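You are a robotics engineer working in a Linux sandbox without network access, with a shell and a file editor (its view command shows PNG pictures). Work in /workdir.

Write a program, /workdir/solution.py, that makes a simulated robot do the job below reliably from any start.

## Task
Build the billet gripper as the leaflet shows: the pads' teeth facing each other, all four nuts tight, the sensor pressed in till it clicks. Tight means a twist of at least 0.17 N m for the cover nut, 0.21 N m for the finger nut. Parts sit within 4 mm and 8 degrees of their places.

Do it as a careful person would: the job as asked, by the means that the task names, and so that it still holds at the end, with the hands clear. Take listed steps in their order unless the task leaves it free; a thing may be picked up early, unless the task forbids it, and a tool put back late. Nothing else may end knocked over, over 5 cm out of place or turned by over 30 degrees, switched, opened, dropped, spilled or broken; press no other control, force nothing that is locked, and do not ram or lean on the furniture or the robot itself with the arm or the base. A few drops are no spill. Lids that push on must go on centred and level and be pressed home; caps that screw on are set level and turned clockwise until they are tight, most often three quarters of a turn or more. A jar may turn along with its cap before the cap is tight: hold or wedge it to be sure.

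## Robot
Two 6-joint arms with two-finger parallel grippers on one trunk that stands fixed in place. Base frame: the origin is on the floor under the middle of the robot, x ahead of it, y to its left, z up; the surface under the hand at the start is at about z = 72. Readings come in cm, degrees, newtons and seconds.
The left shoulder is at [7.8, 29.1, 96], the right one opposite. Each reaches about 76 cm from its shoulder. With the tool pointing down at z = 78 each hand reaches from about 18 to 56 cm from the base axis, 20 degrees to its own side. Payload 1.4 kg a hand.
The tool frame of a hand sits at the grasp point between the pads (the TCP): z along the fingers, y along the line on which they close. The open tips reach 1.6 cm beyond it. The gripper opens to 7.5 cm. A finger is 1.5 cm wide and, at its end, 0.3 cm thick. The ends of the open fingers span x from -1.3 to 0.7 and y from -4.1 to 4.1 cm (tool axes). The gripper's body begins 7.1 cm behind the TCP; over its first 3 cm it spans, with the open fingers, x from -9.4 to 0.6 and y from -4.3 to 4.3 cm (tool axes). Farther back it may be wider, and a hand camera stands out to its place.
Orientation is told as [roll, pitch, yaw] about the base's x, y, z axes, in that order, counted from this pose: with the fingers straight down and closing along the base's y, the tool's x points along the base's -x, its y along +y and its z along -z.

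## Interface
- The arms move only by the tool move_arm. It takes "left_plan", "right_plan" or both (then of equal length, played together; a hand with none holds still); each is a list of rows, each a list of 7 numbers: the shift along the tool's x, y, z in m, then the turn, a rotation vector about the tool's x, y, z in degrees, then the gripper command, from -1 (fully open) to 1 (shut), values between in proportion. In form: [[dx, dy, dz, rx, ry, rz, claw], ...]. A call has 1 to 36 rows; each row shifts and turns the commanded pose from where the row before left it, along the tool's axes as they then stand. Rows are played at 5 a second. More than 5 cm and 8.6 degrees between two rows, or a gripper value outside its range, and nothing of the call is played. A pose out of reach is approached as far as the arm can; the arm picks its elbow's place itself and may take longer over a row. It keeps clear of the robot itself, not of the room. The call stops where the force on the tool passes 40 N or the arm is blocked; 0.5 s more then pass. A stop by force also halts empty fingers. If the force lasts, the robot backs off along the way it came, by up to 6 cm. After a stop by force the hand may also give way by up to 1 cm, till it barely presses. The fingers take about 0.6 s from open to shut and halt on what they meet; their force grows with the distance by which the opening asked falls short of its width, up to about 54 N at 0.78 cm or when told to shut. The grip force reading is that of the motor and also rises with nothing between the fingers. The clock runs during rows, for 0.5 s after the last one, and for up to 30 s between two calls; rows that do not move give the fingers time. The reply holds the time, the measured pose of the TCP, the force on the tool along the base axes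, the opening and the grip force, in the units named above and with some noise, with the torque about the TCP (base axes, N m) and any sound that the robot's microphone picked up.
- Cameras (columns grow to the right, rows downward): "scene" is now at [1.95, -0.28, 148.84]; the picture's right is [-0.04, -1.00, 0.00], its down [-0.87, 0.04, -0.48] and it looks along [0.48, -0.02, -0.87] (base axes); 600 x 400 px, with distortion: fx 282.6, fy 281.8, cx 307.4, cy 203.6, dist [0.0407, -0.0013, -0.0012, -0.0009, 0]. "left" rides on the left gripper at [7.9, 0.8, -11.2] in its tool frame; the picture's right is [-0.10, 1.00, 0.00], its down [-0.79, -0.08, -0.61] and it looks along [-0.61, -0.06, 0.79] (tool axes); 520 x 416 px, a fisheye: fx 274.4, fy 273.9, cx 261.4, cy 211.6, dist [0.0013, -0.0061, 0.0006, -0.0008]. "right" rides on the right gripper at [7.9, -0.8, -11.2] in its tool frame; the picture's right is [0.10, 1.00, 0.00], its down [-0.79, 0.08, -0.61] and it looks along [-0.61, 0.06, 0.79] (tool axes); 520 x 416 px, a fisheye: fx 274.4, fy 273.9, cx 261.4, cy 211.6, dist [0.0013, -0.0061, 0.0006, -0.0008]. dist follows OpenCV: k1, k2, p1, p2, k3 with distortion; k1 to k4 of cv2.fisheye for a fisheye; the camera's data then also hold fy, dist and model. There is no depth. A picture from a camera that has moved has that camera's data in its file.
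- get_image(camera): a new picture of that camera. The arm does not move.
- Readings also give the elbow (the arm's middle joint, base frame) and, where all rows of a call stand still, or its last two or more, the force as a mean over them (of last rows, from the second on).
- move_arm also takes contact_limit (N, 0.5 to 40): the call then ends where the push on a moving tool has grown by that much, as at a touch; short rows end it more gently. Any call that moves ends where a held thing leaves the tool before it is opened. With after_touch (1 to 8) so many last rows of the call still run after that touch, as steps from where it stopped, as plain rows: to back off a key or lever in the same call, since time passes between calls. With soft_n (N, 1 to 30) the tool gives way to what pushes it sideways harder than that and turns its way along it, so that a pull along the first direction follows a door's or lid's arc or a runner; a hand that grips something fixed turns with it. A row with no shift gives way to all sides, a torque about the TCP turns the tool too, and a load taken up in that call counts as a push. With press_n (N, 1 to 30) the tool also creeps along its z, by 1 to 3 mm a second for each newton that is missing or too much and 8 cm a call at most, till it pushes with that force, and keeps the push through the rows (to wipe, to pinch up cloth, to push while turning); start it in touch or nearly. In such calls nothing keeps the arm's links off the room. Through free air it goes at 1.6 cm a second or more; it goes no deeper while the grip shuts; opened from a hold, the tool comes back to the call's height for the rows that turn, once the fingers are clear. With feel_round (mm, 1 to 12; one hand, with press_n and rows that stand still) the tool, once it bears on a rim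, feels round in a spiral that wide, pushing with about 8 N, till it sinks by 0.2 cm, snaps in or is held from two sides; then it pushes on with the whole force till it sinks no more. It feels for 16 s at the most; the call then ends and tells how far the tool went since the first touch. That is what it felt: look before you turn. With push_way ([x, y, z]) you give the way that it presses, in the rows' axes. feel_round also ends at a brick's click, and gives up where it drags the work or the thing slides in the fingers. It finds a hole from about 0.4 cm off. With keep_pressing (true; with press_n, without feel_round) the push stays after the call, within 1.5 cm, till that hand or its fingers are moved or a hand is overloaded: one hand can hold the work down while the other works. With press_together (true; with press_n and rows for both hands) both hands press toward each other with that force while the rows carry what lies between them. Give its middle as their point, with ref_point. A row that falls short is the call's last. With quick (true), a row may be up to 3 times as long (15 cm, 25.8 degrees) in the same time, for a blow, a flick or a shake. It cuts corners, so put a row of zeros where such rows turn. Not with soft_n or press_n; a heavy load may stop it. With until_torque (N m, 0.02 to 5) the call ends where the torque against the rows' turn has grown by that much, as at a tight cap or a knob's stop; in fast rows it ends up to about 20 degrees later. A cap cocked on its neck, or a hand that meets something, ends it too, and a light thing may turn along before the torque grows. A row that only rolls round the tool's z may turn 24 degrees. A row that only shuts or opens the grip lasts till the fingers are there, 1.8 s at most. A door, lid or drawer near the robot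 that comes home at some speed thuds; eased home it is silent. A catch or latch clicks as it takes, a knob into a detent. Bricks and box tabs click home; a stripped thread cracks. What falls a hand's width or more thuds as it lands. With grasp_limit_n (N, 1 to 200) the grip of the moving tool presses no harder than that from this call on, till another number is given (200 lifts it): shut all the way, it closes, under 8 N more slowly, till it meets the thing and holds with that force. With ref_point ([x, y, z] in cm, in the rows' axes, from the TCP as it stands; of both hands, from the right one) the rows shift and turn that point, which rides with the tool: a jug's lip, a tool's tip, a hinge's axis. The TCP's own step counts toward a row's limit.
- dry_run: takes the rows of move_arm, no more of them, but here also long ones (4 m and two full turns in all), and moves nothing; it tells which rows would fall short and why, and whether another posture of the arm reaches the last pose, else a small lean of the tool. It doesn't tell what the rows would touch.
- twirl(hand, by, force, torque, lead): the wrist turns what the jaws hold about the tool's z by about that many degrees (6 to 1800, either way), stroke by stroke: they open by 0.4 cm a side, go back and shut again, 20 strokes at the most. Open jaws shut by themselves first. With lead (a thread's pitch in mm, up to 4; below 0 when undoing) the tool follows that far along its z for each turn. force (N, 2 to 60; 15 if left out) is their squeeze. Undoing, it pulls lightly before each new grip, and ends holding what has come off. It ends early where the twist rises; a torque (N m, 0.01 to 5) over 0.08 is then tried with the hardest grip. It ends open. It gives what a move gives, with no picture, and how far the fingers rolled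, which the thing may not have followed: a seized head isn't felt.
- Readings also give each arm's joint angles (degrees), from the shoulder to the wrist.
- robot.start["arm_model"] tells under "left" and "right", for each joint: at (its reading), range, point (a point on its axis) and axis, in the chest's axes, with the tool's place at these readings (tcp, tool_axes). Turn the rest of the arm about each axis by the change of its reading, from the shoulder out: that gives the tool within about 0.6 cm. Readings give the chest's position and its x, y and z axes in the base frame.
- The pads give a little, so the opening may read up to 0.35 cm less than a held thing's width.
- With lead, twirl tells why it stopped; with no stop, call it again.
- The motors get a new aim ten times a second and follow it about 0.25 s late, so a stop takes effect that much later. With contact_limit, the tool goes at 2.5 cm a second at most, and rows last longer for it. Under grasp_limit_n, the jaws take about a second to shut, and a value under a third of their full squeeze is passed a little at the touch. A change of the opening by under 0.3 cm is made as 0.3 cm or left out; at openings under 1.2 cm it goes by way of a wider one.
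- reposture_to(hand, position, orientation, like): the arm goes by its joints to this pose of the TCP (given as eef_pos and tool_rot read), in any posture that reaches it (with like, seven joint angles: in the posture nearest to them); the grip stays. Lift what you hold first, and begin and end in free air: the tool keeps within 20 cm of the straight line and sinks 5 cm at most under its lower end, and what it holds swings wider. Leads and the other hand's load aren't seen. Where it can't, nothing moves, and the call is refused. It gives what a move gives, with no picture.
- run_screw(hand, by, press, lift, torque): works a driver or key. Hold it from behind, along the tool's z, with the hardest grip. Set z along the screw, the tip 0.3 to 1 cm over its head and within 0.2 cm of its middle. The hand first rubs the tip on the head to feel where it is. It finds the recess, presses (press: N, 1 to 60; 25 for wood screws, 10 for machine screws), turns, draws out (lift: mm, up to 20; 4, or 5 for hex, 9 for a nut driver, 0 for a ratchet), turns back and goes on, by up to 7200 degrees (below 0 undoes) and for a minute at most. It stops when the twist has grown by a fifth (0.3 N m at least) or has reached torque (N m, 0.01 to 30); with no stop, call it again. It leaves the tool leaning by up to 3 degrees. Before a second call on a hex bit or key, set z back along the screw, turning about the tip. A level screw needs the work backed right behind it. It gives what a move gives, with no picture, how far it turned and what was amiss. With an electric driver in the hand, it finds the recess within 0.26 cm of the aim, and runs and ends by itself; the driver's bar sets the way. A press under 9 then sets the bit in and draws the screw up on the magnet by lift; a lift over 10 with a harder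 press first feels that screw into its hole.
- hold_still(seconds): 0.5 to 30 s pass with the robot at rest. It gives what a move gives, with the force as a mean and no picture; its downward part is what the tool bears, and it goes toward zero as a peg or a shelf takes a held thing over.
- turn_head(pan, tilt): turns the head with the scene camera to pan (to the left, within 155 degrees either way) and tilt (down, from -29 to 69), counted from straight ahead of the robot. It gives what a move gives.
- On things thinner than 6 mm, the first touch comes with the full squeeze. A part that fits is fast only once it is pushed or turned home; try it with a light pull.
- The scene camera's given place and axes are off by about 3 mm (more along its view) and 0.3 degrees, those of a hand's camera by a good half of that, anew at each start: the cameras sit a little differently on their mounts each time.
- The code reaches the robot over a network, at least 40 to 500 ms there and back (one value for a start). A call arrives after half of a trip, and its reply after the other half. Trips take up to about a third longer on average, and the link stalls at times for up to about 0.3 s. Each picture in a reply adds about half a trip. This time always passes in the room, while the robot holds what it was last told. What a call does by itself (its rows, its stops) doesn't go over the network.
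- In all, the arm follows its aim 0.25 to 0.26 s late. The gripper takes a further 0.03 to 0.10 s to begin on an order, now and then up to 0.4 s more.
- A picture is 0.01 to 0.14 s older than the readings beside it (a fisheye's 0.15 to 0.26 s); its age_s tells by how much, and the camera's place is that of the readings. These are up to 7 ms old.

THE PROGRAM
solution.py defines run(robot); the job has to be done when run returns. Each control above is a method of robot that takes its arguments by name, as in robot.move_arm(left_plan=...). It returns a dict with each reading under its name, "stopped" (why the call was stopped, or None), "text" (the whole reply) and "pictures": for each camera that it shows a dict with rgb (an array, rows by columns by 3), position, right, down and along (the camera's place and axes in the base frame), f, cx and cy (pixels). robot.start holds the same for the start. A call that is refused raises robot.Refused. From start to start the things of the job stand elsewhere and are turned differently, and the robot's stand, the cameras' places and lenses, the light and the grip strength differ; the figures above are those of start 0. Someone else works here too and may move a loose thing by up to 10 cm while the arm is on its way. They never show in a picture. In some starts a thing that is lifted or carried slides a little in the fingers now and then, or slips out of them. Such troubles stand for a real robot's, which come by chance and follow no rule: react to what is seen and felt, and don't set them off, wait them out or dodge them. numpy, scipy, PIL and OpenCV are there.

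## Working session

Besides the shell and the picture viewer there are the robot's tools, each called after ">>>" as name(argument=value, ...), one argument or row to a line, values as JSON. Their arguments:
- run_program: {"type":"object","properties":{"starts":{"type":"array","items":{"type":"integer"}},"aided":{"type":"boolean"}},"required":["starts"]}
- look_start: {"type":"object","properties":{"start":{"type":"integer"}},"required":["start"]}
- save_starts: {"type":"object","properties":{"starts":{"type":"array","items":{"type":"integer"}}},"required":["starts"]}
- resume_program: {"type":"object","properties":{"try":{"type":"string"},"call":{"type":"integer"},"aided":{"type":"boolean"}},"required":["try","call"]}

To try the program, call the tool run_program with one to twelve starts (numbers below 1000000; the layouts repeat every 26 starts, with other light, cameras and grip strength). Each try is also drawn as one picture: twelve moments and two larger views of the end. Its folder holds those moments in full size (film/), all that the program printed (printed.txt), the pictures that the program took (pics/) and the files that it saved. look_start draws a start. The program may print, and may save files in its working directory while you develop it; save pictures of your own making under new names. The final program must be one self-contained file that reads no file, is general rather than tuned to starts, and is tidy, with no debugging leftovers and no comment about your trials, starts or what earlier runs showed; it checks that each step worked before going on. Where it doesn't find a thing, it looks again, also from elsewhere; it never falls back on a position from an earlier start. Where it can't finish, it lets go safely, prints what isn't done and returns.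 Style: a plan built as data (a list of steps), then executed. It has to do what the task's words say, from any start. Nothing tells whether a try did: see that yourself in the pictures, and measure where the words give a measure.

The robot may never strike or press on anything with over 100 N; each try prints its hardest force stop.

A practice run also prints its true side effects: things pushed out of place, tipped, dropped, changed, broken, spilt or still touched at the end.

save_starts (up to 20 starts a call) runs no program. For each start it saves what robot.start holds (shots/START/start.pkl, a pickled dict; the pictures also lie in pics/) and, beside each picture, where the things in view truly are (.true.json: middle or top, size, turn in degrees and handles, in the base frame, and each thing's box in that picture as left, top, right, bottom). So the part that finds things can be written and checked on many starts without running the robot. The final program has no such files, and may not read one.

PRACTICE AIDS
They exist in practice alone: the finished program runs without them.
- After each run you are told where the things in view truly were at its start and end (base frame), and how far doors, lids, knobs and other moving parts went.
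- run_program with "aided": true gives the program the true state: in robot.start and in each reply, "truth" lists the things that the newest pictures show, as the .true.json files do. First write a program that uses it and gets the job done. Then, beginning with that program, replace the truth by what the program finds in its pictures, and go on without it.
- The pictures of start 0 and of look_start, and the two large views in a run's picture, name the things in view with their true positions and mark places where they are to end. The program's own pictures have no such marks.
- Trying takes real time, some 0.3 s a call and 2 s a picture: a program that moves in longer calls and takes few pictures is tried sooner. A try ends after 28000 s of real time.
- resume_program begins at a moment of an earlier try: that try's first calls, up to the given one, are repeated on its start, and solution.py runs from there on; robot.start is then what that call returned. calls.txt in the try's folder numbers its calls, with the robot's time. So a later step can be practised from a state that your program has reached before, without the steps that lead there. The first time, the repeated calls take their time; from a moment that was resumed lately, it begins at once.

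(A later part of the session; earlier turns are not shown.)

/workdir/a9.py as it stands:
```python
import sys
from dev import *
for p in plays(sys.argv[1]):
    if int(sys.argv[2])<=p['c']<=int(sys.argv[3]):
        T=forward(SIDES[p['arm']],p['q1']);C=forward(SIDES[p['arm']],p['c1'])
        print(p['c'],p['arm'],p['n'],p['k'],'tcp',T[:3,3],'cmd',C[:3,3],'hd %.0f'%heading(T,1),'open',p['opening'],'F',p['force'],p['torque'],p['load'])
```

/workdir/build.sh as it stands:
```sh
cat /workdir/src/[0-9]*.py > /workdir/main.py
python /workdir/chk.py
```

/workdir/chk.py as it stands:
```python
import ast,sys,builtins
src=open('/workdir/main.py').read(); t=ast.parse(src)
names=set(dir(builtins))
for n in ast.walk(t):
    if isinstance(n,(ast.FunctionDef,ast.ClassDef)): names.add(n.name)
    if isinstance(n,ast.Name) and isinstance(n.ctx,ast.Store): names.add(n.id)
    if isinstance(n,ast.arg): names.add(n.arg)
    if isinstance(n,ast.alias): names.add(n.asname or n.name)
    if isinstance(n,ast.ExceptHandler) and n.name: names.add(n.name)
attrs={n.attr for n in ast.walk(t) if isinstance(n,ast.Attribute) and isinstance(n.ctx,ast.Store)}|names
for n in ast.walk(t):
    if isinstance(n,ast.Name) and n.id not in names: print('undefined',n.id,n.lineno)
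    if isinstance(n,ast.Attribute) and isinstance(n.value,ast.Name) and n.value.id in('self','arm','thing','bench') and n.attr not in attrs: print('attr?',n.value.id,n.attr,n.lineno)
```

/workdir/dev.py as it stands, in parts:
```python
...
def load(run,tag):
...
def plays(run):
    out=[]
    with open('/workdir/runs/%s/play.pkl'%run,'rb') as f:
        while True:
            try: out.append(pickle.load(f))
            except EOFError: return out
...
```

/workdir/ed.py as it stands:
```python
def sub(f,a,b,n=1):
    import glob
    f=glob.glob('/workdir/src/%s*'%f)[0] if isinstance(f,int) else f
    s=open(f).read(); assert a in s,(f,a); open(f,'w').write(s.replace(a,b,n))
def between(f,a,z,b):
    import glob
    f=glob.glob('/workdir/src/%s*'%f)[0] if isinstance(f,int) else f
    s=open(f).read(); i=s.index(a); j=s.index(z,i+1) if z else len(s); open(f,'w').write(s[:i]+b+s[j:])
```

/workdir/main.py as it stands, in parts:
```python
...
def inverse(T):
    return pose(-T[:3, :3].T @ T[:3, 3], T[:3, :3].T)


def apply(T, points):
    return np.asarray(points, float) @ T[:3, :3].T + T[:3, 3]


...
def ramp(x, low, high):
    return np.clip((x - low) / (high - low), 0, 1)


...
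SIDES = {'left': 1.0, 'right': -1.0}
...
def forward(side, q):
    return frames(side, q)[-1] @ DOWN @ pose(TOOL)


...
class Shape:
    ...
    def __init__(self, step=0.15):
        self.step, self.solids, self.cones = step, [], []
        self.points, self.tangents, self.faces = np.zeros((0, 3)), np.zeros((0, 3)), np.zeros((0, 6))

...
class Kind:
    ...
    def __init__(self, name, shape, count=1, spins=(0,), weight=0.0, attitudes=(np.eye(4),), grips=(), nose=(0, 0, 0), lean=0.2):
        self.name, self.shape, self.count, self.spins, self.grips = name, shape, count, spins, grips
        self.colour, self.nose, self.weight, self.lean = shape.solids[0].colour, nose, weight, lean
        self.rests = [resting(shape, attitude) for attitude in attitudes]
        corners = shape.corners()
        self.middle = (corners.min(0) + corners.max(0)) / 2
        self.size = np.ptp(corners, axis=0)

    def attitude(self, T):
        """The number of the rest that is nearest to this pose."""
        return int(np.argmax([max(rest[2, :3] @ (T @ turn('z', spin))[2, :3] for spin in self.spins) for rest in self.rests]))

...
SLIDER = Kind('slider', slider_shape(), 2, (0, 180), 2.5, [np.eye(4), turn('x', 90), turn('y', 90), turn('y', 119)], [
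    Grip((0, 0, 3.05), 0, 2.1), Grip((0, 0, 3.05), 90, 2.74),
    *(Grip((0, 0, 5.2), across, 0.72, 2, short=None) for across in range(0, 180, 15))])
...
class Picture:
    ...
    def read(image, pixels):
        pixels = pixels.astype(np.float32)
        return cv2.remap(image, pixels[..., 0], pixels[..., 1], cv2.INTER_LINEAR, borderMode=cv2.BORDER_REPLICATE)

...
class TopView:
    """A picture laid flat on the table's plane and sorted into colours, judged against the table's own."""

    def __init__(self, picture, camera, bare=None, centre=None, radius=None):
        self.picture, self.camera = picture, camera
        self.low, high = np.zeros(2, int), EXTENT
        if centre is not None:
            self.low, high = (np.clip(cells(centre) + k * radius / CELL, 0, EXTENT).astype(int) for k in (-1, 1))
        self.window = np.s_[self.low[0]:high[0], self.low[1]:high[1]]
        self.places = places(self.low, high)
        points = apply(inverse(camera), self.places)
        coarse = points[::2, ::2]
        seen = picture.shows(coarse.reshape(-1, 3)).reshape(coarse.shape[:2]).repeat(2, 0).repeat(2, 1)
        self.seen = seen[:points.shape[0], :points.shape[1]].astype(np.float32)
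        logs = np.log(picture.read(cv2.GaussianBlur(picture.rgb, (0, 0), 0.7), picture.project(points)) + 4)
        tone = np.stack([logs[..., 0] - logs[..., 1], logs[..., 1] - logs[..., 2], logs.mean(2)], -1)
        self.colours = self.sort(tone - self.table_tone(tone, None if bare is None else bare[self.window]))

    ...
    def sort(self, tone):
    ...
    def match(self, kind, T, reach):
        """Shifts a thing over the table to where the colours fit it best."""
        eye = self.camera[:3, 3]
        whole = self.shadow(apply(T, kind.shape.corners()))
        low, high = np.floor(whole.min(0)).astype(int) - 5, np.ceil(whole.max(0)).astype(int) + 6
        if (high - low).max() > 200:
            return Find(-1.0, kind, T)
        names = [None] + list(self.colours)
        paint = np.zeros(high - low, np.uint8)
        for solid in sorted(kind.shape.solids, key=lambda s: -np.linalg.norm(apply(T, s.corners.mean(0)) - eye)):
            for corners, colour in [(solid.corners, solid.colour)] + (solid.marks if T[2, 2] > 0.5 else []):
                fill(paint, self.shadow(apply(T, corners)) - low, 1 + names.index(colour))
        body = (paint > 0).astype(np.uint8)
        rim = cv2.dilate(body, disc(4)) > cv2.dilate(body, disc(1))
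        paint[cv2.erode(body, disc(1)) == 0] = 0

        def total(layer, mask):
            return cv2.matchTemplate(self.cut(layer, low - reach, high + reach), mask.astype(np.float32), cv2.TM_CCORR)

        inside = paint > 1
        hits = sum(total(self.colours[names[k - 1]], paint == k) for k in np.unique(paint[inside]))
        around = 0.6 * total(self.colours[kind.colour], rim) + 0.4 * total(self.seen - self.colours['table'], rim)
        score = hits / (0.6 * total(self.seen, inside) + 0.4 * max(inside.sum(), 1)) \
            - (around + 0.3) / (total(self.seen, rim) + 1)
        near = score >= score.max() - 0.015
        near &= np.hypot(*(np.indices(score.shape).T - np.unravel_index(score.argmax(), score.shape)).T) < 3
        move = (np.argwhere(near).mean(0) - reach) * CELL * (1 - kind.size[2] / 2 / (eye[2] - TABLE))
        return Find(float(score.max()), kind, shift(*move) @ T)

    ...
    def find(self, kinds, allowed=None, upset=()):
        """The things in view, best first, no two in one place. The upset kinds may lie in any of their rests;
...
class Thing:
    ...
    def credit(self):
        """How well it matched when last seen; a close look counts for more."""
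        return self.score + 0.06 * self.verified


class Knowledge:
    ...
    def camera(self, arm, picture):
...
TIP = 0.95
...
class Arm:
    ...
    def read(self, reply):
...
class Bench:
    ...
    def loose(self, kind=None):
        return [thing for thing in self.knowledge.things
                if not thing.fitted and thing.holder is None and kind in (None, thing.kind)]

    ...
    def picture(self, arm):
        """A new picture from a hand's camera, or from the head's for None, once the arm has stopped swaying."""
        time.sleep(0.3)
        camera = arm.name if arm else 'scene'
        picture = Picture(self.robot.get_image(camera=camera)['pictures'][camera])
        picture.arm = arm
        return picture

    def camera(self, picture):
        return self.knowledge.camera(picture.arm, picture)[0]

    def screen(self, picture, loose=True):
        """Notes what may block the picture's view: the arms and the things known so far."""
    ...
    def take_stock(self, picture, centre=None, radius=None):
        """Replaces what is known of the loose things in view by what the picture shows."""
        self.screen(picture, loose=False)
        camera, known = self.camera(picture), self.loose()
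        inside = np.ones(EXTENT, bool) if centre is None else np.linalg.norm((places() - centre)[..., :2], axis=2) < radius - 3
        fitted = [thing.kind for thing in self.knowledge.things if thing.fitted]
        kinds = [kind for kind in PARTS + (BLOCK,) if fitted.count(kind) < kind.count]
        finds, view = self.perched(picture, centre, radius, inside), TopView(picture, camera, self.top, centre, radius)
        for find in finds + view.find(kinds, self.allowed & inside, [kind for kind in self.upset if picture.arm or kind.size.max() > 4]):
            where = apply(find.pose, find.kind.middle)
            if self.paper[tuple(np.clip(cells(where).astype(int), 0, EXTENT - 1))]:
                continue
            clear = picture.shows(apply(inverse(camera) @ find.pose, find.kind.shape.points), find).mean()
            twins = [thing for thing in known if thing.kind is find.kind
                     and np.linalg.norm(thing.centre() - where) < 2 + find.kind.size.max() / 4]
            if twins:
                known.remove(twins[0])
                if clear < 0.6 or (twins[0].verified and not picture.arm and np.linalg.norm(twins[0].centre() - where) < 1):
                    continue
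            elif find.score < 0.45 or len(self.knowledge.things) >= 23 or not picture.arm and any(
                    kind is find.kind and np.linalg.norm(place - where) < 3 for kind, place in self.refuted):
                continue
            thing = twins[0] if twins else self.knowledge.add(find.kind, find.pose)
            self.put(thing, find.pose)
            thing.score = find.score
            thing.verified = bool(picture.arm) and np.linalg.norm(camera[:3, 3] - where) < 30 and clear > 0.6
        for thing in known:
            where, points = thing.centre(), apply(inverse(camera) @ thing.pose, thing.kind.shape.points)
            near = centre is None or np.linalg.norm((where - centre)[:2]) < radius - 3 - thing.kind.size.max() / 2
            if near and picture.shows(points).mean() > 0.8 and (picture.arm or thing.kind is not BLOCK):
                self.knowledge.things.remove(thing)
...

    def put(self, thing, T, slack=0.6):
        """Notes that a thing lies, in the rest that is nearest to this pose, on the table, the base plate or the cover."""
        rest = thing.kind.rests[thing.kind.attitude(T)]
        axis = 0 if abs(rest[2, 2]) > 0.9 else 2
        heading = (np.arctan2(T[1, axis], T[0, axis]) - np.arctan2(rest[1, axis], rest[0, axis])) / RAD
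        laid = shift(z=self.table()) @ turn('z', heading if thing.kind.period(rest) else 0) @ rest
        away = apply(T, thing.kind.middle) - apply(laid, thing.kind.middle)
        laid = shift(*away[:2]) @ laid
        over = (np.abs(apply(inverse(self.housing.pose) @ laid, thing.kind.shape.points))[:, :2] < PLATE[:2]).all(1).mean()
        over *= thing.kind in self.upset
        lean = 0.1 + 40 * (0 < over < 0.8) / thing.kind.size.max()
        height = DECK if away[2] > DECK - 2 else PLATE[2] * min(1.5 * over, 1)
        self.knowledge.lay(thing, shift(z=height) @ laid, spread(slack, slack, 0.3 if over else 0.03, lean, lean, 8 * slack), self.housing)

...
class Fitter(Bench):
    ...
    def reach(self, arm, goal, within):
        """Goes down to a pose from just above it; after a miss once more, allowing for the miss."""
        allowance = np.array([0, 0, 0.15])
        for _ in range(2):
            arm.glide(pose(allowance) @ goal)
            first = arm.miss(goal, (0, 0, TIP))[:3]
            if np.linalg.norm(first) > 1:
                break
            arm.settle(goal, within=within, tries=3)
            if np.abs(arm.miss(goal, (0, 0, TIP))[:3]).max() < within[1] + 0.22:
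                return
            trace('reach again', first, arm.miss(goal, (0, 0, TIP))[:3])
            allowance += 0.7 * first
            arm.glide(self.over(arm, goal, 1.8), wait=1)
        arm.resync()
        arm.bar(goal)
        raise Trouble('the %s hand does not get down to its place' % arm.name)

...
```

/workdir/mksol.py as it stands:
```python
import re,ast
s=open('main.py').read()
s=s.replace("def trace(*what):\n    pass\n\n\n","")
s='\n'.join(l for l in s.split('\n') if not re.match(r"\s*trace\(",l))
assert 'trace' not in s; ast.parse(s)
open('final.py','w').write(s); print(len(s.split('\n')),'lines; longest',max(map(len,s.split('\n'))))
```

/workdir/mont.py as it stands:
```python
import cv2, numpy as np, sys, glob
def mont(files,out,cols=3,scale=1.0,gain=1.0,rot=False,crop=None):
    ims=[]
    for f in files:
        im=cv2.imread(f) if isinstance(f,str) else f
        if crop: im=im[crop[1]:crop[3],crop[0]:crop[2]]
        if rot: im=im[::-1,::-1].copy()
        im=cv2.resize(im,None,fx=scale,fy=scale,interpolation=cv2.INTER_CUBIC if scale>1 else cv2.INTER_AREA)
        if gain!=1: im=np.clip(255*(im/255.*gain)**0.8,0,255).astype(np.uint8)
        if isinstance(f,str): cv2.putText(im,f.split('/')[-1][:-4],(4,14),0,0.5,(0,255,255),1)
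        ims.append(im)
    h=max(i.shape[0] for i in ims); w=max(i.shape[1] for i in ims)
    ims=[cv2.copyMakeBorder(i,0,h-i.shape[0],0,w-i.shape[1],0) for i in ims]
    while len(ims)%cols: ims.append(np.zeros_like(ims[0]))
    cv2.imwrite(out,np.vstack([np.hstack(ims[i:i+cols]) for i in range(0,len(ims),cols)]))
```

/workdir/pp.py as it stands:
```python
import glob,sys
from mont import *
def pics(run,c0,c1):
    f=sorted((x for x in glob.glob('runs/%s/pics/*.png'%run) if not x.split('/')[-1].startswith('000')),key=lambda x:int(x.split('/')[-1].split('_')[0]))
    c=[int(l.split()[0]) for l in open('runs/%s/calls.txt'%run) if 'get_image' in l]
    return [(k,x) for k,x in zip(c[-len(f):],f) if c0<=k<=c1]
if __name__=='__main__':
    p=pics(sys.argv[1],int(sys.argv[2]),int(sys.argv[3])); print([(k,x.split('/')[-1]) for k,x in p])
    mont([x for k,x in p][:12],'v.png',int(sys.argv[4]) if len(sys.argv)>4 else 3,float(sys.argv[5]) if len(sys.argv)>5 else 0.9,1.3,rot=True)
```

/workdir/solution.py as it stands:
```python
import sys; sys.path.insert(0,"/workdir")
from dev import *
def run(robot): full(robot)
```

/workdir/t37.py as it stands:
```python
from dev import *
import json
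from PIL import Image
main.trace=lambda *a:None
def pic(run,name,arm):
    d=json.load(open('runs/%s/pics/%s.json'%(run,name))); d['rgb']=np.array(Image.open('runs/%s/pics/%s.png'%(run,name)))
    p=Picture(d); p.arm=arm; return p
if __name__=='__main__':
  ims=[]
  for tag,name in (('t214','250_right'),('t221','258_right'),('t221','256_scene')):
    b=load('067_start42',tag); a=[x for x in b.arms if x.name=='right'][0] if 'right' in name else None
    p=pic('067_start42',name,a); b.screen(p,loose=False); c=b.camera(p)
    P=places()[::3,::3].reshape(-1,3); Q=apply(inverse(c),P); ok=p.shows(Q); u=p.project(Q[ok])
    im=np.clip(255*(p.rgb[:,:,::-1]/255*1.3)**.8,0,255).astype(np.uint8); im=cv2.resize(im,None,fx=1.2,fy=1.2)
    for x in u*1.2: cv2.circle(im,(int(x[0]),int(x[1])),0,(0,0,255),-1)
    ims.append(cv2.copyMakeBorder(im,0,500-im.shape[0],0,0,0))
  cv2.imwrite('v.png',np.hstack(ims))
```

View /workdir/v.png

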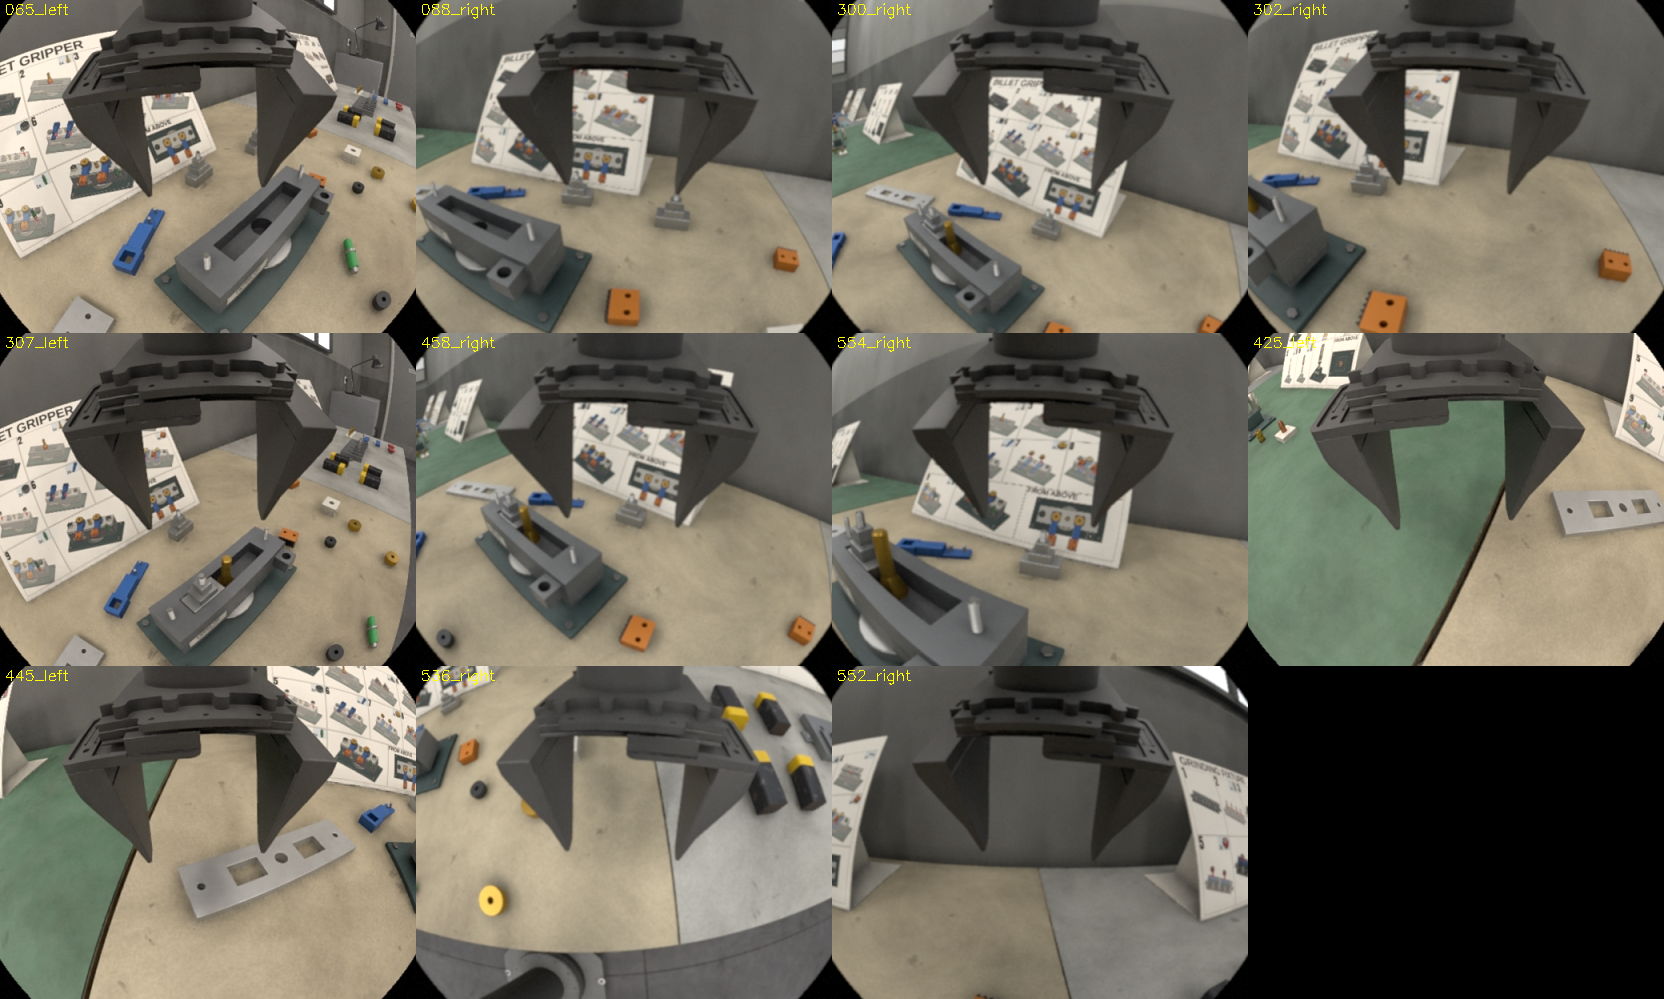

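```bash
cd /workdir && sed -n '33,215p' src/4_state*
```

```text
    LINKED = np.array([[0, 0.2, -0.28, 2.6, 0, 0, 0.94, 0.05, -0.18], [0.52, 0, 0, 0, 1.6, 0, 0, -0.15, 0],
                       [0, -0.14, 0.4, 0, 0, 0, 0.2, -0.08, 0.04]])
    HEAD = slice(72, 78)
    SIZE = 78 + 6 * 24

    def __init__(self):
        self.errors, self.doubt, self.things, self.arms = np.zeros(self.SIZE), np.zeros((self.SIZE, self.SIZE)), [], []
        self.head_moved()

    def add_arm(self, arm):
        """Makes room for an arm's errors; gives their slot."""
        slot, mirror, linked = slice(36 * len(self.arms), 36 * len(self.arms) + 36), np.ones(36), np.zeros((3, 36))
        mirror[self.BASE] = 1, arm.side, 1, arm.side, 1, 1
        linked[:, self.OFFSET], linked[:, self.BASE][:, :3] = self.LINKED[:, :6], self.LINKED[:, 6:]
        self.errors[slot] = mirror * self.ARM_MEANS.ravel()
        self.doubt[slot, slot] = np.diag(self.ARM_SIGMAS.ravel() ** 2) + (mirror * linked).T @ (mirror * linked)
        self.arms.append(arm)
        return slot

    def redefine(self, slot, J, noise):
        """From now on the slot's error is J times the old errors, plus noise."""
        rows = J @ self.doubt
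        self.doubt[slot], self.doubt[:, slot] = rows, rows.T
        self.doubt[slot, slot] = rows @ J.T + noise

    def pick(self, slot, factor=np.eye(6)):
        J = np.zeros((6, self.SIZE))
        J[:, slot] = factor
        return J

    def head_moved(self):
        self.errors[self.HEAD] = 0
        self.redefine(self.HEAD, np.zeros((6, self.SIZE)), spread(0.3, 0.3, 0.5, 0.3, 0.3, 0.3))

    def passing(self, arm):
        return slice(arm.slot.start + self.PASSING.start, arm.slot.start + self.PASSING.stop)

    def arm_moved(self, arm, change):
        slot, kept = self.passing(arm), np.exp(-np.abs(change) / [1, 15, 15, 15, 15, 15] - np.abs(change).sum() / 90)
        self.errors[slot] *= kept
        self.redefine(slot, self.pick(slot, np.diag(kept)), np.diag((1 - kept ** 2) * self.ARM_SIGMAS[3] ** 2))

    def distrust(self, arm, factor):
        """In this posture the arm is farther off than usual."""
        self.doubt[self.passing(arm), self.passing(arm)] += np.diag((factor * self.ARM_SIGMAS[3]) ** 2)

    def tool(self, arm):
        """The true tool pose, and its twist in the base frame for each error."""
        T, points, axes = chain(arm.side, arm.true_joints())
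        J = np.zeros((6, self.SIZE))
        J[:, arm.slot][:, :24] = adjoint(arm.base()) @ np.vstack([np.cross(points, axes).T, axes.T]) * RAD @ arm.error_terms()
        J[:, arm.slot][:, self.BASE] = adjoint(pose(shoulder(arm.side)))
        return arm.base() @ T, J

    def camera(self, arm, picture):
        if arm is None:
            T = picture.told @ twist(self.errors[self.HEAD])
            return T, self.pick(self.HEAD, adjoint(T))
        T, J = self.tool(arm)
        T = T @ arm.mount @ twist(self.errors[arm.slot][self.MOUNT])
        J[:, arm.slot][:, self.MOUNT] = adjoint(T)
        return T, J

    def frame(self, thing):
        T, J = (np.eye(4), 0) if thing.holder is None else self.tool(thing.holder)
        T = T @ thing.pose
        return T, J + self.pick(thing.slot, adjoint(T))

    def add(self, kind, T):
        used = {thing.slot.start for thing in self.things}
        start = next(k for k in range(self.HEAD.stop, self.SIZE, 6) if k not in used)
        self.things.append(Thing(kind, T, slice(start, start + 6)))
        return self.things[-1]

    def lay(self, thing, T, noise, support=None):
        """The thing stands at T, give or take the noise in level axes, on the same table as the support."""
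        thing.holder, thing.pose = None, T
        level = adjoint(inverse(T) @ pose(apply(T, thing.kind.nose if thing.fitted else thing.kind.middle)))
        J = np.zeros((6, self.SIZE))
        if support is not None:
            J = adjoint(inverse(T)) @ self.frame(support)[1] if thing.fitted \
                else self.pick(support.slot, level @ np.diag([0, 0, 1, 0, 0, 0]))
        self.redefine(thing.slot, J, level @ noise @ level.T)

    def hold(self, thing, arm, meant, held, noise):
        """The jaws, meant to stand at a pose, have centred and squared the thing; in their plane it has stayed put."""
        (tool, tool_J), tips, kept = self.tool(arm), shift(z=TIP), np.array([1, 0, 1, 0, 1, 0])
        J = kept[:, None] * adjoint(inverse(tool @ tips)) @ (self.frame(thing)[1] - tool_J)
        off = twist(kept * untwist(inverse(tool @ tips) @ meant @ tips))
        thing.holder, thing.pose = arm, tips @ off @ inverse(held @ tips)
        about = adjoint(inverse(thing.pose) @ tips)
        self.redefine(thing.slot, about @ J, about @ noise @ about.T)

    def loosen(self, thing, noise, *riders):
        """A thing may have moved, with what rides on it: about the fingertips if it is held, else about its middle."""
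        pivot = shift(z=TIP) if thing.holder else thing.pose @ pose(thing.kind.middle)
        J = sum(self.pick(moved.slot, adjoint(inverse(moved.pose) @ pivot).T) for moved in (thing, *riders))
        self.doubt += J.T @ noise @ J

    def expect_fingertips(self, arm):
        camera = arm.mount @ twist(self.errors[arm.slot][self.MOUNT])
        H = np.zeros((6, self.SIZE))
        H[:, arm.slot][:, self.MOUNT] = -adjoint(camera)
        return inverse(camera), H, H @ self.doubt @ H.T + spread(0.06, 0.04, 0.06, 0.4, 0.4, 0.4)

    def expect(self, arm, picture, thing):
        """Where the camera should see the thing, how that hangs on the errors, and how sure it is."""
        camera, camera_J = self.camera(arm, picture)
        T, J = self.frame(thing)
        H = adjoint(inverse(T)) @ (J - camera_J)
        seen = inverse(camera) @ T
        middle = apply(seen, thing.kind.middle)
        bias = spread(*[2e-4 * np.linalg.norm(middle)] * 3, *[1.5 / thing.kind.size.max()] * 3)
        bias[:3, :3] += np.outer(middle, middle) * (0.1 / thing.kind.size.max() ** 1.15 + 0.02 * (thing.kind.size[1] < 4)) ** 2
        about = adjoint(inverse(seen) @ pose(middle))
        return seen, H, H @ self.doubt @ H.T + about @ bias @ about.T

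    def learn(self, expected, H, doubt, fit):
        gain = self.doubt @ H.T @ np.linalg.inv(doubt)
        change = gain @ untwist(inverse(expected) @ fit.pose)
        self.doubt -= gain @ (doubt - np.linalg.inv(np.linalg.inv(doubt) + fit.told)) @ gain.T
        self.doubt = (self.doubt + self.doubt.T) / 2
        self.errors[:self.HEAD.stop] += change[:self.HEAD.stop]
        for thing in self.things:
            thing.pose = thing.pose @ twist(change[thing.slot])


# ---------------------------------------------------------------- arms

TIP = 0.95
WIDEST = 7.5


def read_pose(place, angles):
    return pose(place, Rotation.from_euler('xyz', angles, degrees=True).as_matrix()) @ DOWN


class Arm:
    """One arm. It keeps track of the commanded joints, since the soft joints rest off their command."""

    def __init__(self, robot, name, knowledge):
        self.robot, self.name, self.side, self.knowledge = robot, name, SIDES[name], knowledge
        self.slot = knowledge.add_arm(self)
        self.q, self.load, self.claw, self.mount, self.width, self.barred = None, None, -1.0, None, 0.0, []
        self.backlash, self.rest = np.zeros(6), aim((22, 54 * self.side, 99), 55 * self.side, 0)
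        self.read(robot.start)
        self.command = self.q

    def note(self, reply):
        for arm in self.knowledge.arms:
            arm.read(reply)

    def read(self, reply):
        self.reply = reply
        self.told = read_pose(reply[self.name + '_eef_pos'], reply[self.name + '_tool_rot'])
        q = joints(self.side, self.told)
        if not np.isfinite(q).all():
            q = np.delete(np.array(reply[self.name + '_joint angles'], float), 2)
        if self.q is not None:
            change = q - self.q
            self.knowledge.arm_moved(self, change)
            self.backlash = np.where(np.abs(change) > 3, 0.4 * np.sign(change), np.clip(self.backlash + change / 0.2, -1, 1))
        self.q, self.opening = q, reply[self.name + '_opening']

    def error_terms(self, q=None):
        """How the joints' errors follow from the filter's, as the arm stands or at rest in another posture."""
        lag = self.command - self.q if q is None else np.zeros(6)
        load = gravity_load(self.side, self.q if q is None else q) - STIFFNESS * lag
        play = 0.35 * np.tanh(lag / 0.2) + 0.65 * self.backlash * (q is None)
        return np.hstack([np.eye(6), np.diag(load), np.diag(play), np.eye(6)])

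    def error(self, q=None):
        return self.error_terms(q) @ self.knowledge.errors[self.slot][:24]

    def true_joints(self):
        return self.q + self.error()

    def base(self):
        """The motion that takes the arm from its nominal mount to its true one."""
        return pose(shoulder(self.side)) @ twist(self.knowledge.errors[self.slot][Knowledge.BASE]) @ pose(-shoulder(self.side))

    def tool(self, q=None):
        """The true tool pose, now or at one or many sets of true joint angles."""
```

```bash
cd /workdir && cat > t38.py <<'E'
from dev import *
from t37 import pic
from pp import pics
import json,glob
main.trace=lambda *a:None
def truth(layout):
    T={}
    for f in glob.glob('shots/%d/pics/*.true.json'%layout):
        for t in json.load(open(f))['things']: T[(t['name'],tuple(t['centre']))]=t
    return T
def replay(run,c0,c1,tag='0'):
    b=load(run,tag); plays_=plays(run)
    for c,f in pics(run,c0,c1):
        name=f.split('/')[-1][:-4]; a=next((x for x in b.arms if x.name in name),None)
        for x in b.arms:
            P=[p for p in plays_ if p['arm']==x.name and p['c']<c]
            if P: x.q,x.command,x.opening=P[-1]['q1'],P[-1]['c1'],P[-1]['opening']
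        yield b,c,pic(run,name,a)
if __name__=='__main__':
    run,layout,c0,c1=sys.argv[1],*map(int,sys.argv[2:5])
    T=[(k[0],np.array(k[1])) for k in truth(layout)]
    for b,c,p in replay(run,c0,c1):
        if not p.arm: continue
        b.screen(p,loose=False); cam=b.camera(p); ray=cam[:3,:3]@np.array([0,0,1.]); ray=cam[:3,:3]@(inverse(p.arm.mount)[:3,:3]@np.array([-0.37,0,0.93]))
        centre=cam[:3,3]+ray*(72-cam[2,3])/ray[2]
        b.upset={SLIDER}; before={id(t):(t.centre(),t.score) for t in b.loose()}
        b.take_stock(p,centre,17)
        out=[]
        for t in b.loose(SLIDER):
            if id(t) in before and np.allclose(before[id(t)][0],t.centre()): continue
            n,d=min(((n,np.linalg.norm((x-t.centre())[:2])) for n,x in T),key=lambda x:x[1])
            out.append('%s %.0f: %.2f%s a%d d%.0f'%(n if 'slider' not in n or d>2 else 'TRUE',d,t.credit(),'v'*int(t.verified),SLIDER.attitude(t.pose),np.linalg.norm(cam[:3,3]-t.centre()))+(' @%s'%t.centre().round() if d>2 else ''))
        if out: print(c,'; '.join(out))
E
time python t38.py 070_start55 3 44 131
```

```text
46 TRUE 0: 0.54 a0 d39
50 TRUE 2: 0.44 a0 d38
68 TRUE 0: 0.64 a0 d31; TRUE 0: 0.53 a0 d35
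74 TRUE 0: 0.51 a0 d39
76 gripper finger 18: 0.55 a2 d34 @[76. 29. 74.]
106 TRUE 0: 0.70 a0 d31
114 TRUE 0: 0.66 a0 d33
116 finger nut 9: 0.49 a1 d25 @[ 53. -29.  73.]
130 cover plate 9: 0.55 a3 d27 @[54. 41. 74.]; gripper finger 25: 0.46 a1 d22 @[26. 44. 73.]
real	1m2.038s
user	1m0.755s
sys	0m0.262s
```

```bash
cd /workdir && cat > e1.py <<'E'
from ed import *
sub(3,"    def __init__(self, picture, camera, bare=None, centre=None, radius=None):","    def __init__(self, picture, camera, bare=None, centre=None, radius=None, paper=None):")
sub(3,"""        logs = np.log(picture.read(""","""        self.ground = self.seen if paper is None else self.seen * ~paper[self.window]
        logs = np.log(picture.read(""")
sub(3,"""        around = 0.6 * total(self.colours[kind.colour], rim) + 0.4 * total(self.seen - self.colours['table'], rim)
""","""        around = total(self.ground * (0.6 * self.colours[kind.colour] + 0.4 * (1 - self.colours['table'])), rim)
""")
sub(3,"(total(self.seen, rim) + 1)","(total(self.ground, rim) + 1)")
sub(6,"TopView(picture, camera, self.top, centre, radius)\n        for find","TopView(picture, camera, self.top, centre, radius, self.paper)\n        for find")
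E
cp -r src src_070 && python e1.py && sh build.sh && time python t38.py 070_start55 3 44 131
```

```text
46 TRUE 0: 0.69 a0 d39
50 jaw slider 2: 0.60 a0 d39 @[74. -3. 75.]
68 TRUE 0: 0.64 a0 d31; TRUE 0: 0.67 a0 d35
74 TRUE 0: 0.67 a0 d39
94 gripper finger 14: 0.54 a2 d31 @[75. 25. 74.]
106 TRUE 0: 0.70 a0 d31
114 TRUE 0: 0.66 a0 d33
116 finger nut 9: 0.49 a1 d25 @[ 53. -29.  73.]
130 cover plate 9: 0.55 a3 d27 @[54. 41. 74.]; gripper finger 25: 0.46 a1 d22 @[26. 44. 73.]
real	0m55.866s
user	0m55.141s
sys	0m0.192s
```

```bash
cd /workdir && cat > e1.py <<'E'
from ed import *
sub(6,"""            elif find.score < 0.45 or len(self.knowledge.things) >= 23 or not picture.arm and any(
                    kind is find.kind and np.linalg.norm(place - where) < 3 for kind, place in self.refuted):
                continue
""","""            elif len(self.knowledge.things) >= 23 or find.score < self.least_score(picture, find.kind, where):
                continue
""")
sub(6,"""    def put(self, thing, T, slack=0.6):""","""    def least_score(self, picture, kind, point):
        \"\"\"How well a new find has to match: better where a close look has found no such thing before.\"\"\"
        if any(other is kind and np.linalg.norm(place - point) < 3 for other, place in self.refuted):
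            return 0.62 if picture.arm else np.inf
        return 0.45

    def put(self, thing, T, slack=0.6):""")
E
python e1.py && sh build.sh && awk '/^#1116/,/^#1135/' runs/070_start56/log.txt | cut -c1-250 | head -20; python a9.py 070_start56 1117 1128; sed -n '215,380p' src/4_state*
```

```text
#1116 carry pad right 6.02 relay Grip(point=(-0.2, 0, 1.0), across=0, width=3.4, cost=0.3, skew=0, short=0, endwise=False) 50.01 50.0
   #1122 move_arm: ['stopped in row 3 (right hand): the force on the tool passed its limit at 40 N (the readings are from after the stop); the commanded pose is now the measured one']
#1126 pick miss [ 0.02  0.03 -0.13  0.69  0.02  0.77]
#1127 closed 3.35 3.4
#1138 carry pad right 0.23 final Grip(point=(0, 0, 1.0), across=90, width=3.0, cost=0, skew=0, short=0, endwise=False) 20.01 20.1
#1143 pick miss [-0.03  0.    0.04 -0.51  0.02  0.06]
#1144 closed 2.95 3.0
#1148 hover [-0.19 -0.24  1.98 -0.26  0.75 -0.11]
#1149 watch [True] [-0.22 -0.33  1.87 -0.22  0.92  0.86]
   #1150 dry_run: ['every row is in reach']
   #1151 dry_run: ['every row is in reach']
#1154 watch [True, True] [-0.14 -0.26  1.79 -0.14  0.53  0.87]
   #1155 dry_run: ['every row is in reach']
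#1158 watch [True, True] [ 0.09 -0.17  1.76  0.16 -0.24 -0.24]
#1159 poise [0.08 0.08]
#1163 tap [0. 0.] [0.05 0.02 0.08] [0.13 0.09 0.11] [-0.13 -0.09  0.18  0.16  0.91  0.11]
#1164 down [-0.11 -0.07 -0.17  0.49  0.25 -0.02]
  #1168 r sees pad q0.78 n97 blur 2.2 surprise 3.6
#1168 pad off 0.03
Done: left pad.
1117 right 3 {'pace': 1.0, 'wait': 3} tcp [ 71.26 -29.92  75.95] cmd [ 70.91 -29.94  74.63] hd 106 open 4.95 F [0.7, 0.4, 2.2] [-0.03, 0.05, -0.04] None
1119 right 1 {'pace': 0.4, 'wait': 1} tcp [ 71.27 -30.04  75.65] cmd [ 71.1  -30.26  74.71] hd 106 open 4.95 F [-0.8, -0.2, 1.2] [0.01, 0.04, 0.03] None
1120 right 1 {'pace': 0.4, 'wait': 1} tcp [ 71.39 -30.08  75.76] cmd [ 71.25 -30.27  74.83] hd 106 open 4.95 F [0.2, -0.5, 0.6] [0.04, 0.03, -0.02] None
1124 right 3 {} tcp [ 71.08 -29.88  73.56] cmd [ 71.09 -29.87  73.54] hd 106 open 4.95 F [-0.2, -0.4, -0.3] [-0.01, 0.01, -0.03] None
1125 right 1 {'pace': 0.4, 'wait': 1} tcp [ 71.36 -29.93  73.73] cmd [ 71.49 -30.09  73.8 ] hd 106 open 4.95 F [-3.0, 0.2, 0.5] [0.07, 0.06, 0.0] None
1126 right 1 {'pace': 0.4, 'wait': 1} tcp [ 71.41 -29.98  73.75] cmd [ 71.49 -30.18  73.79] hd 106 open 4.95 F [-0.9, 0.0, -0.5] [0.05, 0.05, 0.02] None
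1127 right 0 {'wait': 2, 'grasp_limit_n': 200} tcp [ 71.49 -30.05  73.81] cmd [ 71.49 -30.18  73.79] hd 106 open 3.35 F [2.3, 0.9, -0.5] [-0.01, 0.04, 0.03] None
1128 right 3 {'wait': 2} tcp [ 70.9  -29.97  75.29] cmd [ 71.74 -29.99  77.5 ] hd 106 open 3.35 F [4.9, -1.0, -4.3] [0.04, -0.03, 0.01] pad
        """The true tool pose, now or at one or many sets of true joint angles."""
        return self.base() @ forward(self.side, self.true_joints() if q is None else q)

    def joints_at(self, tools):
        return joints(self.side, inverse(self.base()) @ tools)

    def out(self):
        return gap(self.tool(), self.rest)[0] > 5

    def reading_for(self, T):
        """The joint readings at which the tool truly has this pose."""
        q = self.joints_at(T)
        return q - self.error(q) if np.isfinite(q).all() else q

    def room_at(self, tools):
        """Roughly how many degrees the joints are from a limit, from the robot's body or from a posture that failed."""
        q = self.joints_at(tools) - self.knowledge.errors[self.slot][Knowledge.OFFSET]
        distance = np.minimum(from_body(forward(self.side, q)) - 1.6, from_body(tools) - 0.6)
        return np.fmin.reduce([room(q), 1 + 4 * distance, *(np.abs(q - barred).max(-1) - 8 for barred in self.barred)])

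    def bar(self, T):
        self.barred.append(self.reading_for(T))

    def resync(self):
        """Makes the command known again after the robot has changed it, by setting it to the reading."""
        asked = self.q
        try:
            self.note(self.robot.reposture_to(hand=self.name, position=list(self.reply[self.name + '_eef_pos']),
                                              orientation=list(self.reply[self.name + '_tool_rot'])))
            self.command = asked
        except self.robot.Refused:
            pass

    def rows(self, poses):
        return [[*map(float, untwist(inverse(a) @ b) / [100, 100, 100, RAD, RAD, RAD]), self.claw] for a, b in zip(poses, poses[1:])]

    def gets_past(self, corners):
        """Whether the robot would let this arm go through these true joint angles, for all the other arm."""
        corners = np.array([self.command] + [q - self.error(q) for q in corners])
        along = np.r_[0, np.cumsum(np.abs(np.diff(corners, axis=0)) @ [3, 3, 2, 1, 1, 1] + 1)]
        way = np.array([np.interp(np.linspace(0, along[-1], 37), along, angles) for angles in corners.T]).T
        return 'other arm' not in self.robot.dry_run(**{self.name + '_plan': self.rows(forward(self.side, way))})['text']

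    def play(self, *commands, pace=1.0, wait=0, **options):
        """Moves through joint commands in a straight line from each to the next; tells why it stopped, if it did."""
        poses = [forward(self.side, self.command)]
        for command in commands:
            command = np.clip(command, LOWEST, HIGHEST)
            change = command - self.command
            steps = 1
            while True:
                stretch = [forward(self.side, self.command + change * k / steps) for k in range(steps + 1)]
                worst = max(max(np.divide(gap(a, b), (4.5, 8.0))) for a, b in zip(stretch, stretch[1:])) / pace
                if worst <= 1:
                    break
                steps = int(steps * worst) + 1
            poses += stretch[1:]
            self.command, last = command, change / steps
        if commands and wait > 1:
            poses[-1:-1] = [forward(self.side, self.command - last * k) for k in (0.45, 0.15)]
        poses += poses[-1:] * wait
        rows = self.rows(poses)
        for first in range(0, len(rows), 36):
            self.note(self.robot.move_arm(**{self.name + '_plan': rows[first:first + 36]}, **options))
            if self.reply['stopped']:
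                why = self.reply['stopped']
                for arm in self.knowledge.arms:
                    arm.command = arm.q
                    arm.resync()
                return why
        return None

    def strain(self, q, force, point):
        """How far the joints give under a force, in N, on a point of the tool."""
        return jacobian(self.side, q, point)[:3].T @ force / (100 * RAD * STIFFNESS)

    def push(self, force, point=(0, 0, TIP)):
        """Leans with a point of the tool on what it touches."""
        self.play(self.q + self.trail(self.q, 0) + self.strain(self.q, force, point), pace=0.3, wait=2)

    def twist(self):
        """The clockwise torque about the vertical that the tool applies: from the joints' give and from the motors."""
        J = jacobian(self.side, self.q, (0, 0, TIP)) / RAD
        J[:3] /= 100
        lag = self.command - self.q
        lag[3:] -= np.clip(lag, -FRICTION, FRICTION)[3:]
        noise, usual = np.diag((STIFFNESS * [0.3, 0.5, 0.8, 0.5, 0.3, 0.15]) ** 2), np.diag([9, 9, 9, 0.25, 0.25, 1])
        wrench = usual @ J @ np.linalg.solve(J.T @ usual @ J + noise, STIFFNESS * lag)
        return (self.reply[self.name + '_torque'][2] - wrench[5]) / 2

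    def trail(self, q, way):
        """How far the command has to be ahead of the joints to move them one way or the other."""
        load = np.zeros(6)
        if self.load is not None:
            load = self.strain(q, -UP * self.load.kind.weight, apply(self.load.pose, self.load.kind.middle))
        return way * (FRICTION + GEAR_LOSS * np.abs(gravity_load(self.side, q) / STIFFNESS + load)) - load

    def follow(self, *readings, **options):
        """Moves the joints through these readings, taking up their friction before each leg."""
        commands, start = [self.command], self.q
        for goal in readings:
            way = np.clip((goal - start) / 0.3, -1, 1)
            taut = start + self.trail(start, way)
            if np.abs(taut - commands[-1]).max() > 0.35 and np.abs(goal - start).max() < 15:
                commands.append(taut)
            commands.append(goal + self.trail(goal, way))
            start = goal
        return self.play(*commands[1:], **options)

    def open_to(self, opening):
        """Sets the jaws' opening for the moves that follow."""
        self.claw = float(np.clip(1 - 2 * opening / WIDEST, -1, 1))

    def set_jaws(self, opening, grasp_limit_n=200):
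        self.open_to(opening)
        return self.play(wait=2, grasp_limit_n=grasp_limit_n)

    def miss(self, goal, point):
        """The shift of a point of the tool, and the turn, that are still needed to reach a tool pose."""
        tool = self.tool()
        return np.r_[apply(goal, point) - apply(tool, point), untwist(goal @ inverse(tool))[3:]]

    def nudge(self, change):
        """Turns some joints a little, and leaves the commands of the others as they are."""
        way = np.sign(change)
        lag = way * np.maximum(way * self.trail(self.q, 0.8 * way), way * (self.command - self.q))
        return self.play(np.where(way, self.q + change + lag, self.command), pace=0.4, wait=1)

    def settle(self, goal, point=(0, 0, TIP), within=(0.08, 0.12, 1.0), tries=5):
        """Brings a point of the tool to its place, leaving a joint alone where its jerk would do more harm than good."""
        scale = np.array([within[0], within[0], within[1], *[within[2] * RAD] * 3])
        jerk = np.array([0.12, 0.15 + 0.25 * ramp(self.q[2], 75, 40), 0.2, 0.15, 0.12, 0.12])
        for _ in range(tries):
            miss = self.miss(goal, point) / scale
            J = jacobian(self.side, self.true_joints(), point) / scale[:, None]
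            options = [(miss @ miss, np.zeros(6))]
            for used in ([3], [4], [3, 4], [3, 4, 5], [2, 3, 4], [1, 3, 4], [1, 3, 4, 5], [0, 1, 3, 4, 5], [1, 2, 3, 4, 5], range(6)):
                change = np.zeros(6)
                change[used] = np.linalg.lstsq(J[:, used], miss, rcond=None)[0]
                change *= np.linalg.norm(J * change, axis=0) > 0.4
                options.append((np.sum((miss - J @ change) ** 2) + np.sum((J * jerk * (change != 0)) ** 2), change))
            change = min(options, key=lambda option: option[0])[1]
            if np.abs(miss).max() < 1 or not change.any() or self.nudge(change):
                return

    def glide(self, goal, pace=0.5, **options):
        """Moves the tool along a straight line."""
        start = self.tool()
        way = np.r_[goal[:3, 3] - start[:3, 3], untwist(inverse(start) @ goal)[3:]]
        steps = 1 + int(max(np.divide(gap(start, goal), (4.0, 7.0))) / pace)
        readings = [self.reading_for(pose(way[:3] * k) @ start @ twist(np.r_[0, 0, 0, way[3:] * k]))
                    for k in np.arange(1, steps + 1) / steps]
        if not np.isfinite(readings).all():
            raise Trouble('a straight move is out of reach')
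        return self.follow(*readings, **options)

    def links(self, q=None):
        """Points along the arm from the shoulder to the fingertips."""
        tool, points, _ = chain(self.side, self.true_joints() if q is None else q)
        return apply(self.base(), np.vstack([points[1:5], apply(tool, [(-4.4, 0, -8), (0, 0, 0), (7.9, 0, -11.2)])]))

    def carried(self):
        """Points on what the hand holds, in the tool's frame."""
        return np.zeros((0, 3)) if self.load is None else apply(self.load.pose, self.load.kind.shape.points[::3])

    def lowest(self, tools):
```

```bash
cd /workdir && cat > a27.py <<'E'
from dev import *
import glob
R=[]
for d in glob.glob('runs/06[1-9]_*')+glob.glob('runs/07*'):
    for r in logs(d[5:],'follow'):
        if r['by']=='glide/reach':
            s=SIDES[r['arm']]; z=lambda q:apply(forward(s,q),(0,0,TIP))[2]
            if z(r['b'])<z(r['a']): R.append((r['b'][2],z(r['q'])-z(r['b']),z(r['b'])))
R=np.array(R)
for lo,hi in((0,35),(35,45),(45,55),(55,65),(65,80),(80,100),(100,180)):
    m=(R[:,0]>=lo)&(R[:,0]<hi)
    if m.any(): print(lo,hi,m.sum(),np.percentile(R[m,1],[0,5,25,50,75,95,100]))
E
python a27.py; grep -c "passed its limit" runs/06[1-9]*/log.txt runs/07*/log.txt | grep -v ":0"
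```

```text
0 35 9 [-0.78 -0.64 -0.43 -0.22 -0.06  0.76  1.16]
35 45 57 [-0.59 -0.47 -0.29 -0.16 -0.03  0.22  1.11]
45 55 118 [-0.83 -0.48 -0.28 -0.17 -0.04  0.13  0.28]
55 65 91 [-0.7  -0.43 -0.27 -0.19 -0.11  0.04  0.25]
65 80 115 [-0.5  -0.31 -0.18 -0.12 -0.02  0.13  0.22]
80 100 103 [-0.33 -0.25 -0.16 -0.09 -0.04  0.06  0.17]
100 180 232 [-0.31 -0.21 -0.13 -0.06 -0.01  0.12  1.03]
runs/063_start32/log.txt:1
runs/070_start56/log.txt:1
```

```bash
cd /workdir && cat > e1.py <<'E'
from ed import *
sub(7,"        allowance = np.array([0, 0, 0.15])\n","        allowance = UP * (0.15 + 0.13 * ramp(arm.q[2], 85, 55))\n")
E
python e1.py; cat > a28.py <<'E'
import re,glob,numpy as np
np.set_printoptions(precision=2,suppress=True,linewidth=200)
rows=[]
for d in sorted(glob.glob('runs/06[1-9]_*')+glob.glob('runs/07*')):
    try: L=open(d+'/log.txt').read().split('\n')
    except FileNotFoundError: continue
    S={};k=None
    for l in L:
        m=re.match(r'== saved (\d+) ',l)
        if m: k=int(m[1]); S[k]=[]
        m=re.match(r'   TRUE (.*) \[(.*)\] (\S+)',l)
        if m and k is not None: S[k].append((m[1],np.array(eval(m[2])),float(m[3])))
    if not(S.get(4) and S.get(12)): continue
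    c=S[4][0][1]; a=np.radians(round(S[4][0][2]/45)*45); u=np.array([np.cos(a),np.sin(a),0]); u=u*np.sign(u[1])
    def ys(k,z0):
        v=[(p-c)@u for n,p,y in S.get(k,[]) if p[2]>78]
        return [next((abs(x)-z0 for x in v if x*s>0),np.nan) for s in(1,-1)]
    rows.append(ys(3,3.98)+ys(8,3.98)+ys(10,3.98)+ys(12,3.57)); 
R=np.array(rows); print('sliders, fingers, nuts, pads (outward +)')
for k,n in enumerate(('slider','finger','nut','pad')):
    v=R[:,2*k:2*k+2].ravel(); v=v[np.isfinite(v)]; print(n,len(v),v.mean().round(2),v.std().round(2),np.sort(v)[:6],np.sort(v)[-6:])
print(R[np.nanmax(np.abs(R),1)>0.24])
E
python a28.py
```

```text
sliders, fingers, nuts, pads (outward +)
slider 60 -0.01 0.11 [-0.38 -0.18 -0.18 -0.18 -0.18 -0.18] [0.12 0.12 0.12 0.12 0.22 0.22]
finger 60 -0.01 0.12 [-0.28 -0.18 -0.18 -0.18 -0.18 -0.18] [0.12 0.12 0.12 0.22 0.22 0.32]
nut 60 -0.02 0.14 [-0.28 -0.28 -0.18 -0.18 -0.18 -0.18] [0.12 0.12 0.22 0.22 0.22 0.22]
pad 60 -0.02 0.12 [-0.27 -0.27 -0.17 -0.17 -0.17 -0.17] [0.13 0.13 0.13 0.18 0.23 0.25]
[[ 0.02 -0.18  0.02 -0.18  0.22 -0.18  0.23 -0.27]
 [-0.08  0.22  0.12  0.32  0.02 -0.18 -0.17  0.13]
 [ 0.02 -0.08 -0.08 -0.08  0.22 -0.18  0.13 -0.27]
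 [-0.09  0.05 -0.16  0.12 -0.16 -0.16  0.18  0.25]
 [-0.38 -0.08 -0.18  0.02 -0.28 -0.08 -0.17 -0.07]
 [-0.18  0.12 -0.28  0.12 -0.28  0.12 -0.17  0.03]]
```

```bash
cd /workdir && sh build.sh && python mksol.py && cp final.py solution.py && cp -r src src_071 && wc solution.py && grep -n "trace\|open(\|pickle" solution.py | head; python -c "import solution"; python -m pyflakes solution.py 2>&1 | head
```

```text
2557 lines; longest 146
  2556  16209 133205 solution.py
python3.13: No module named pyflakes
```

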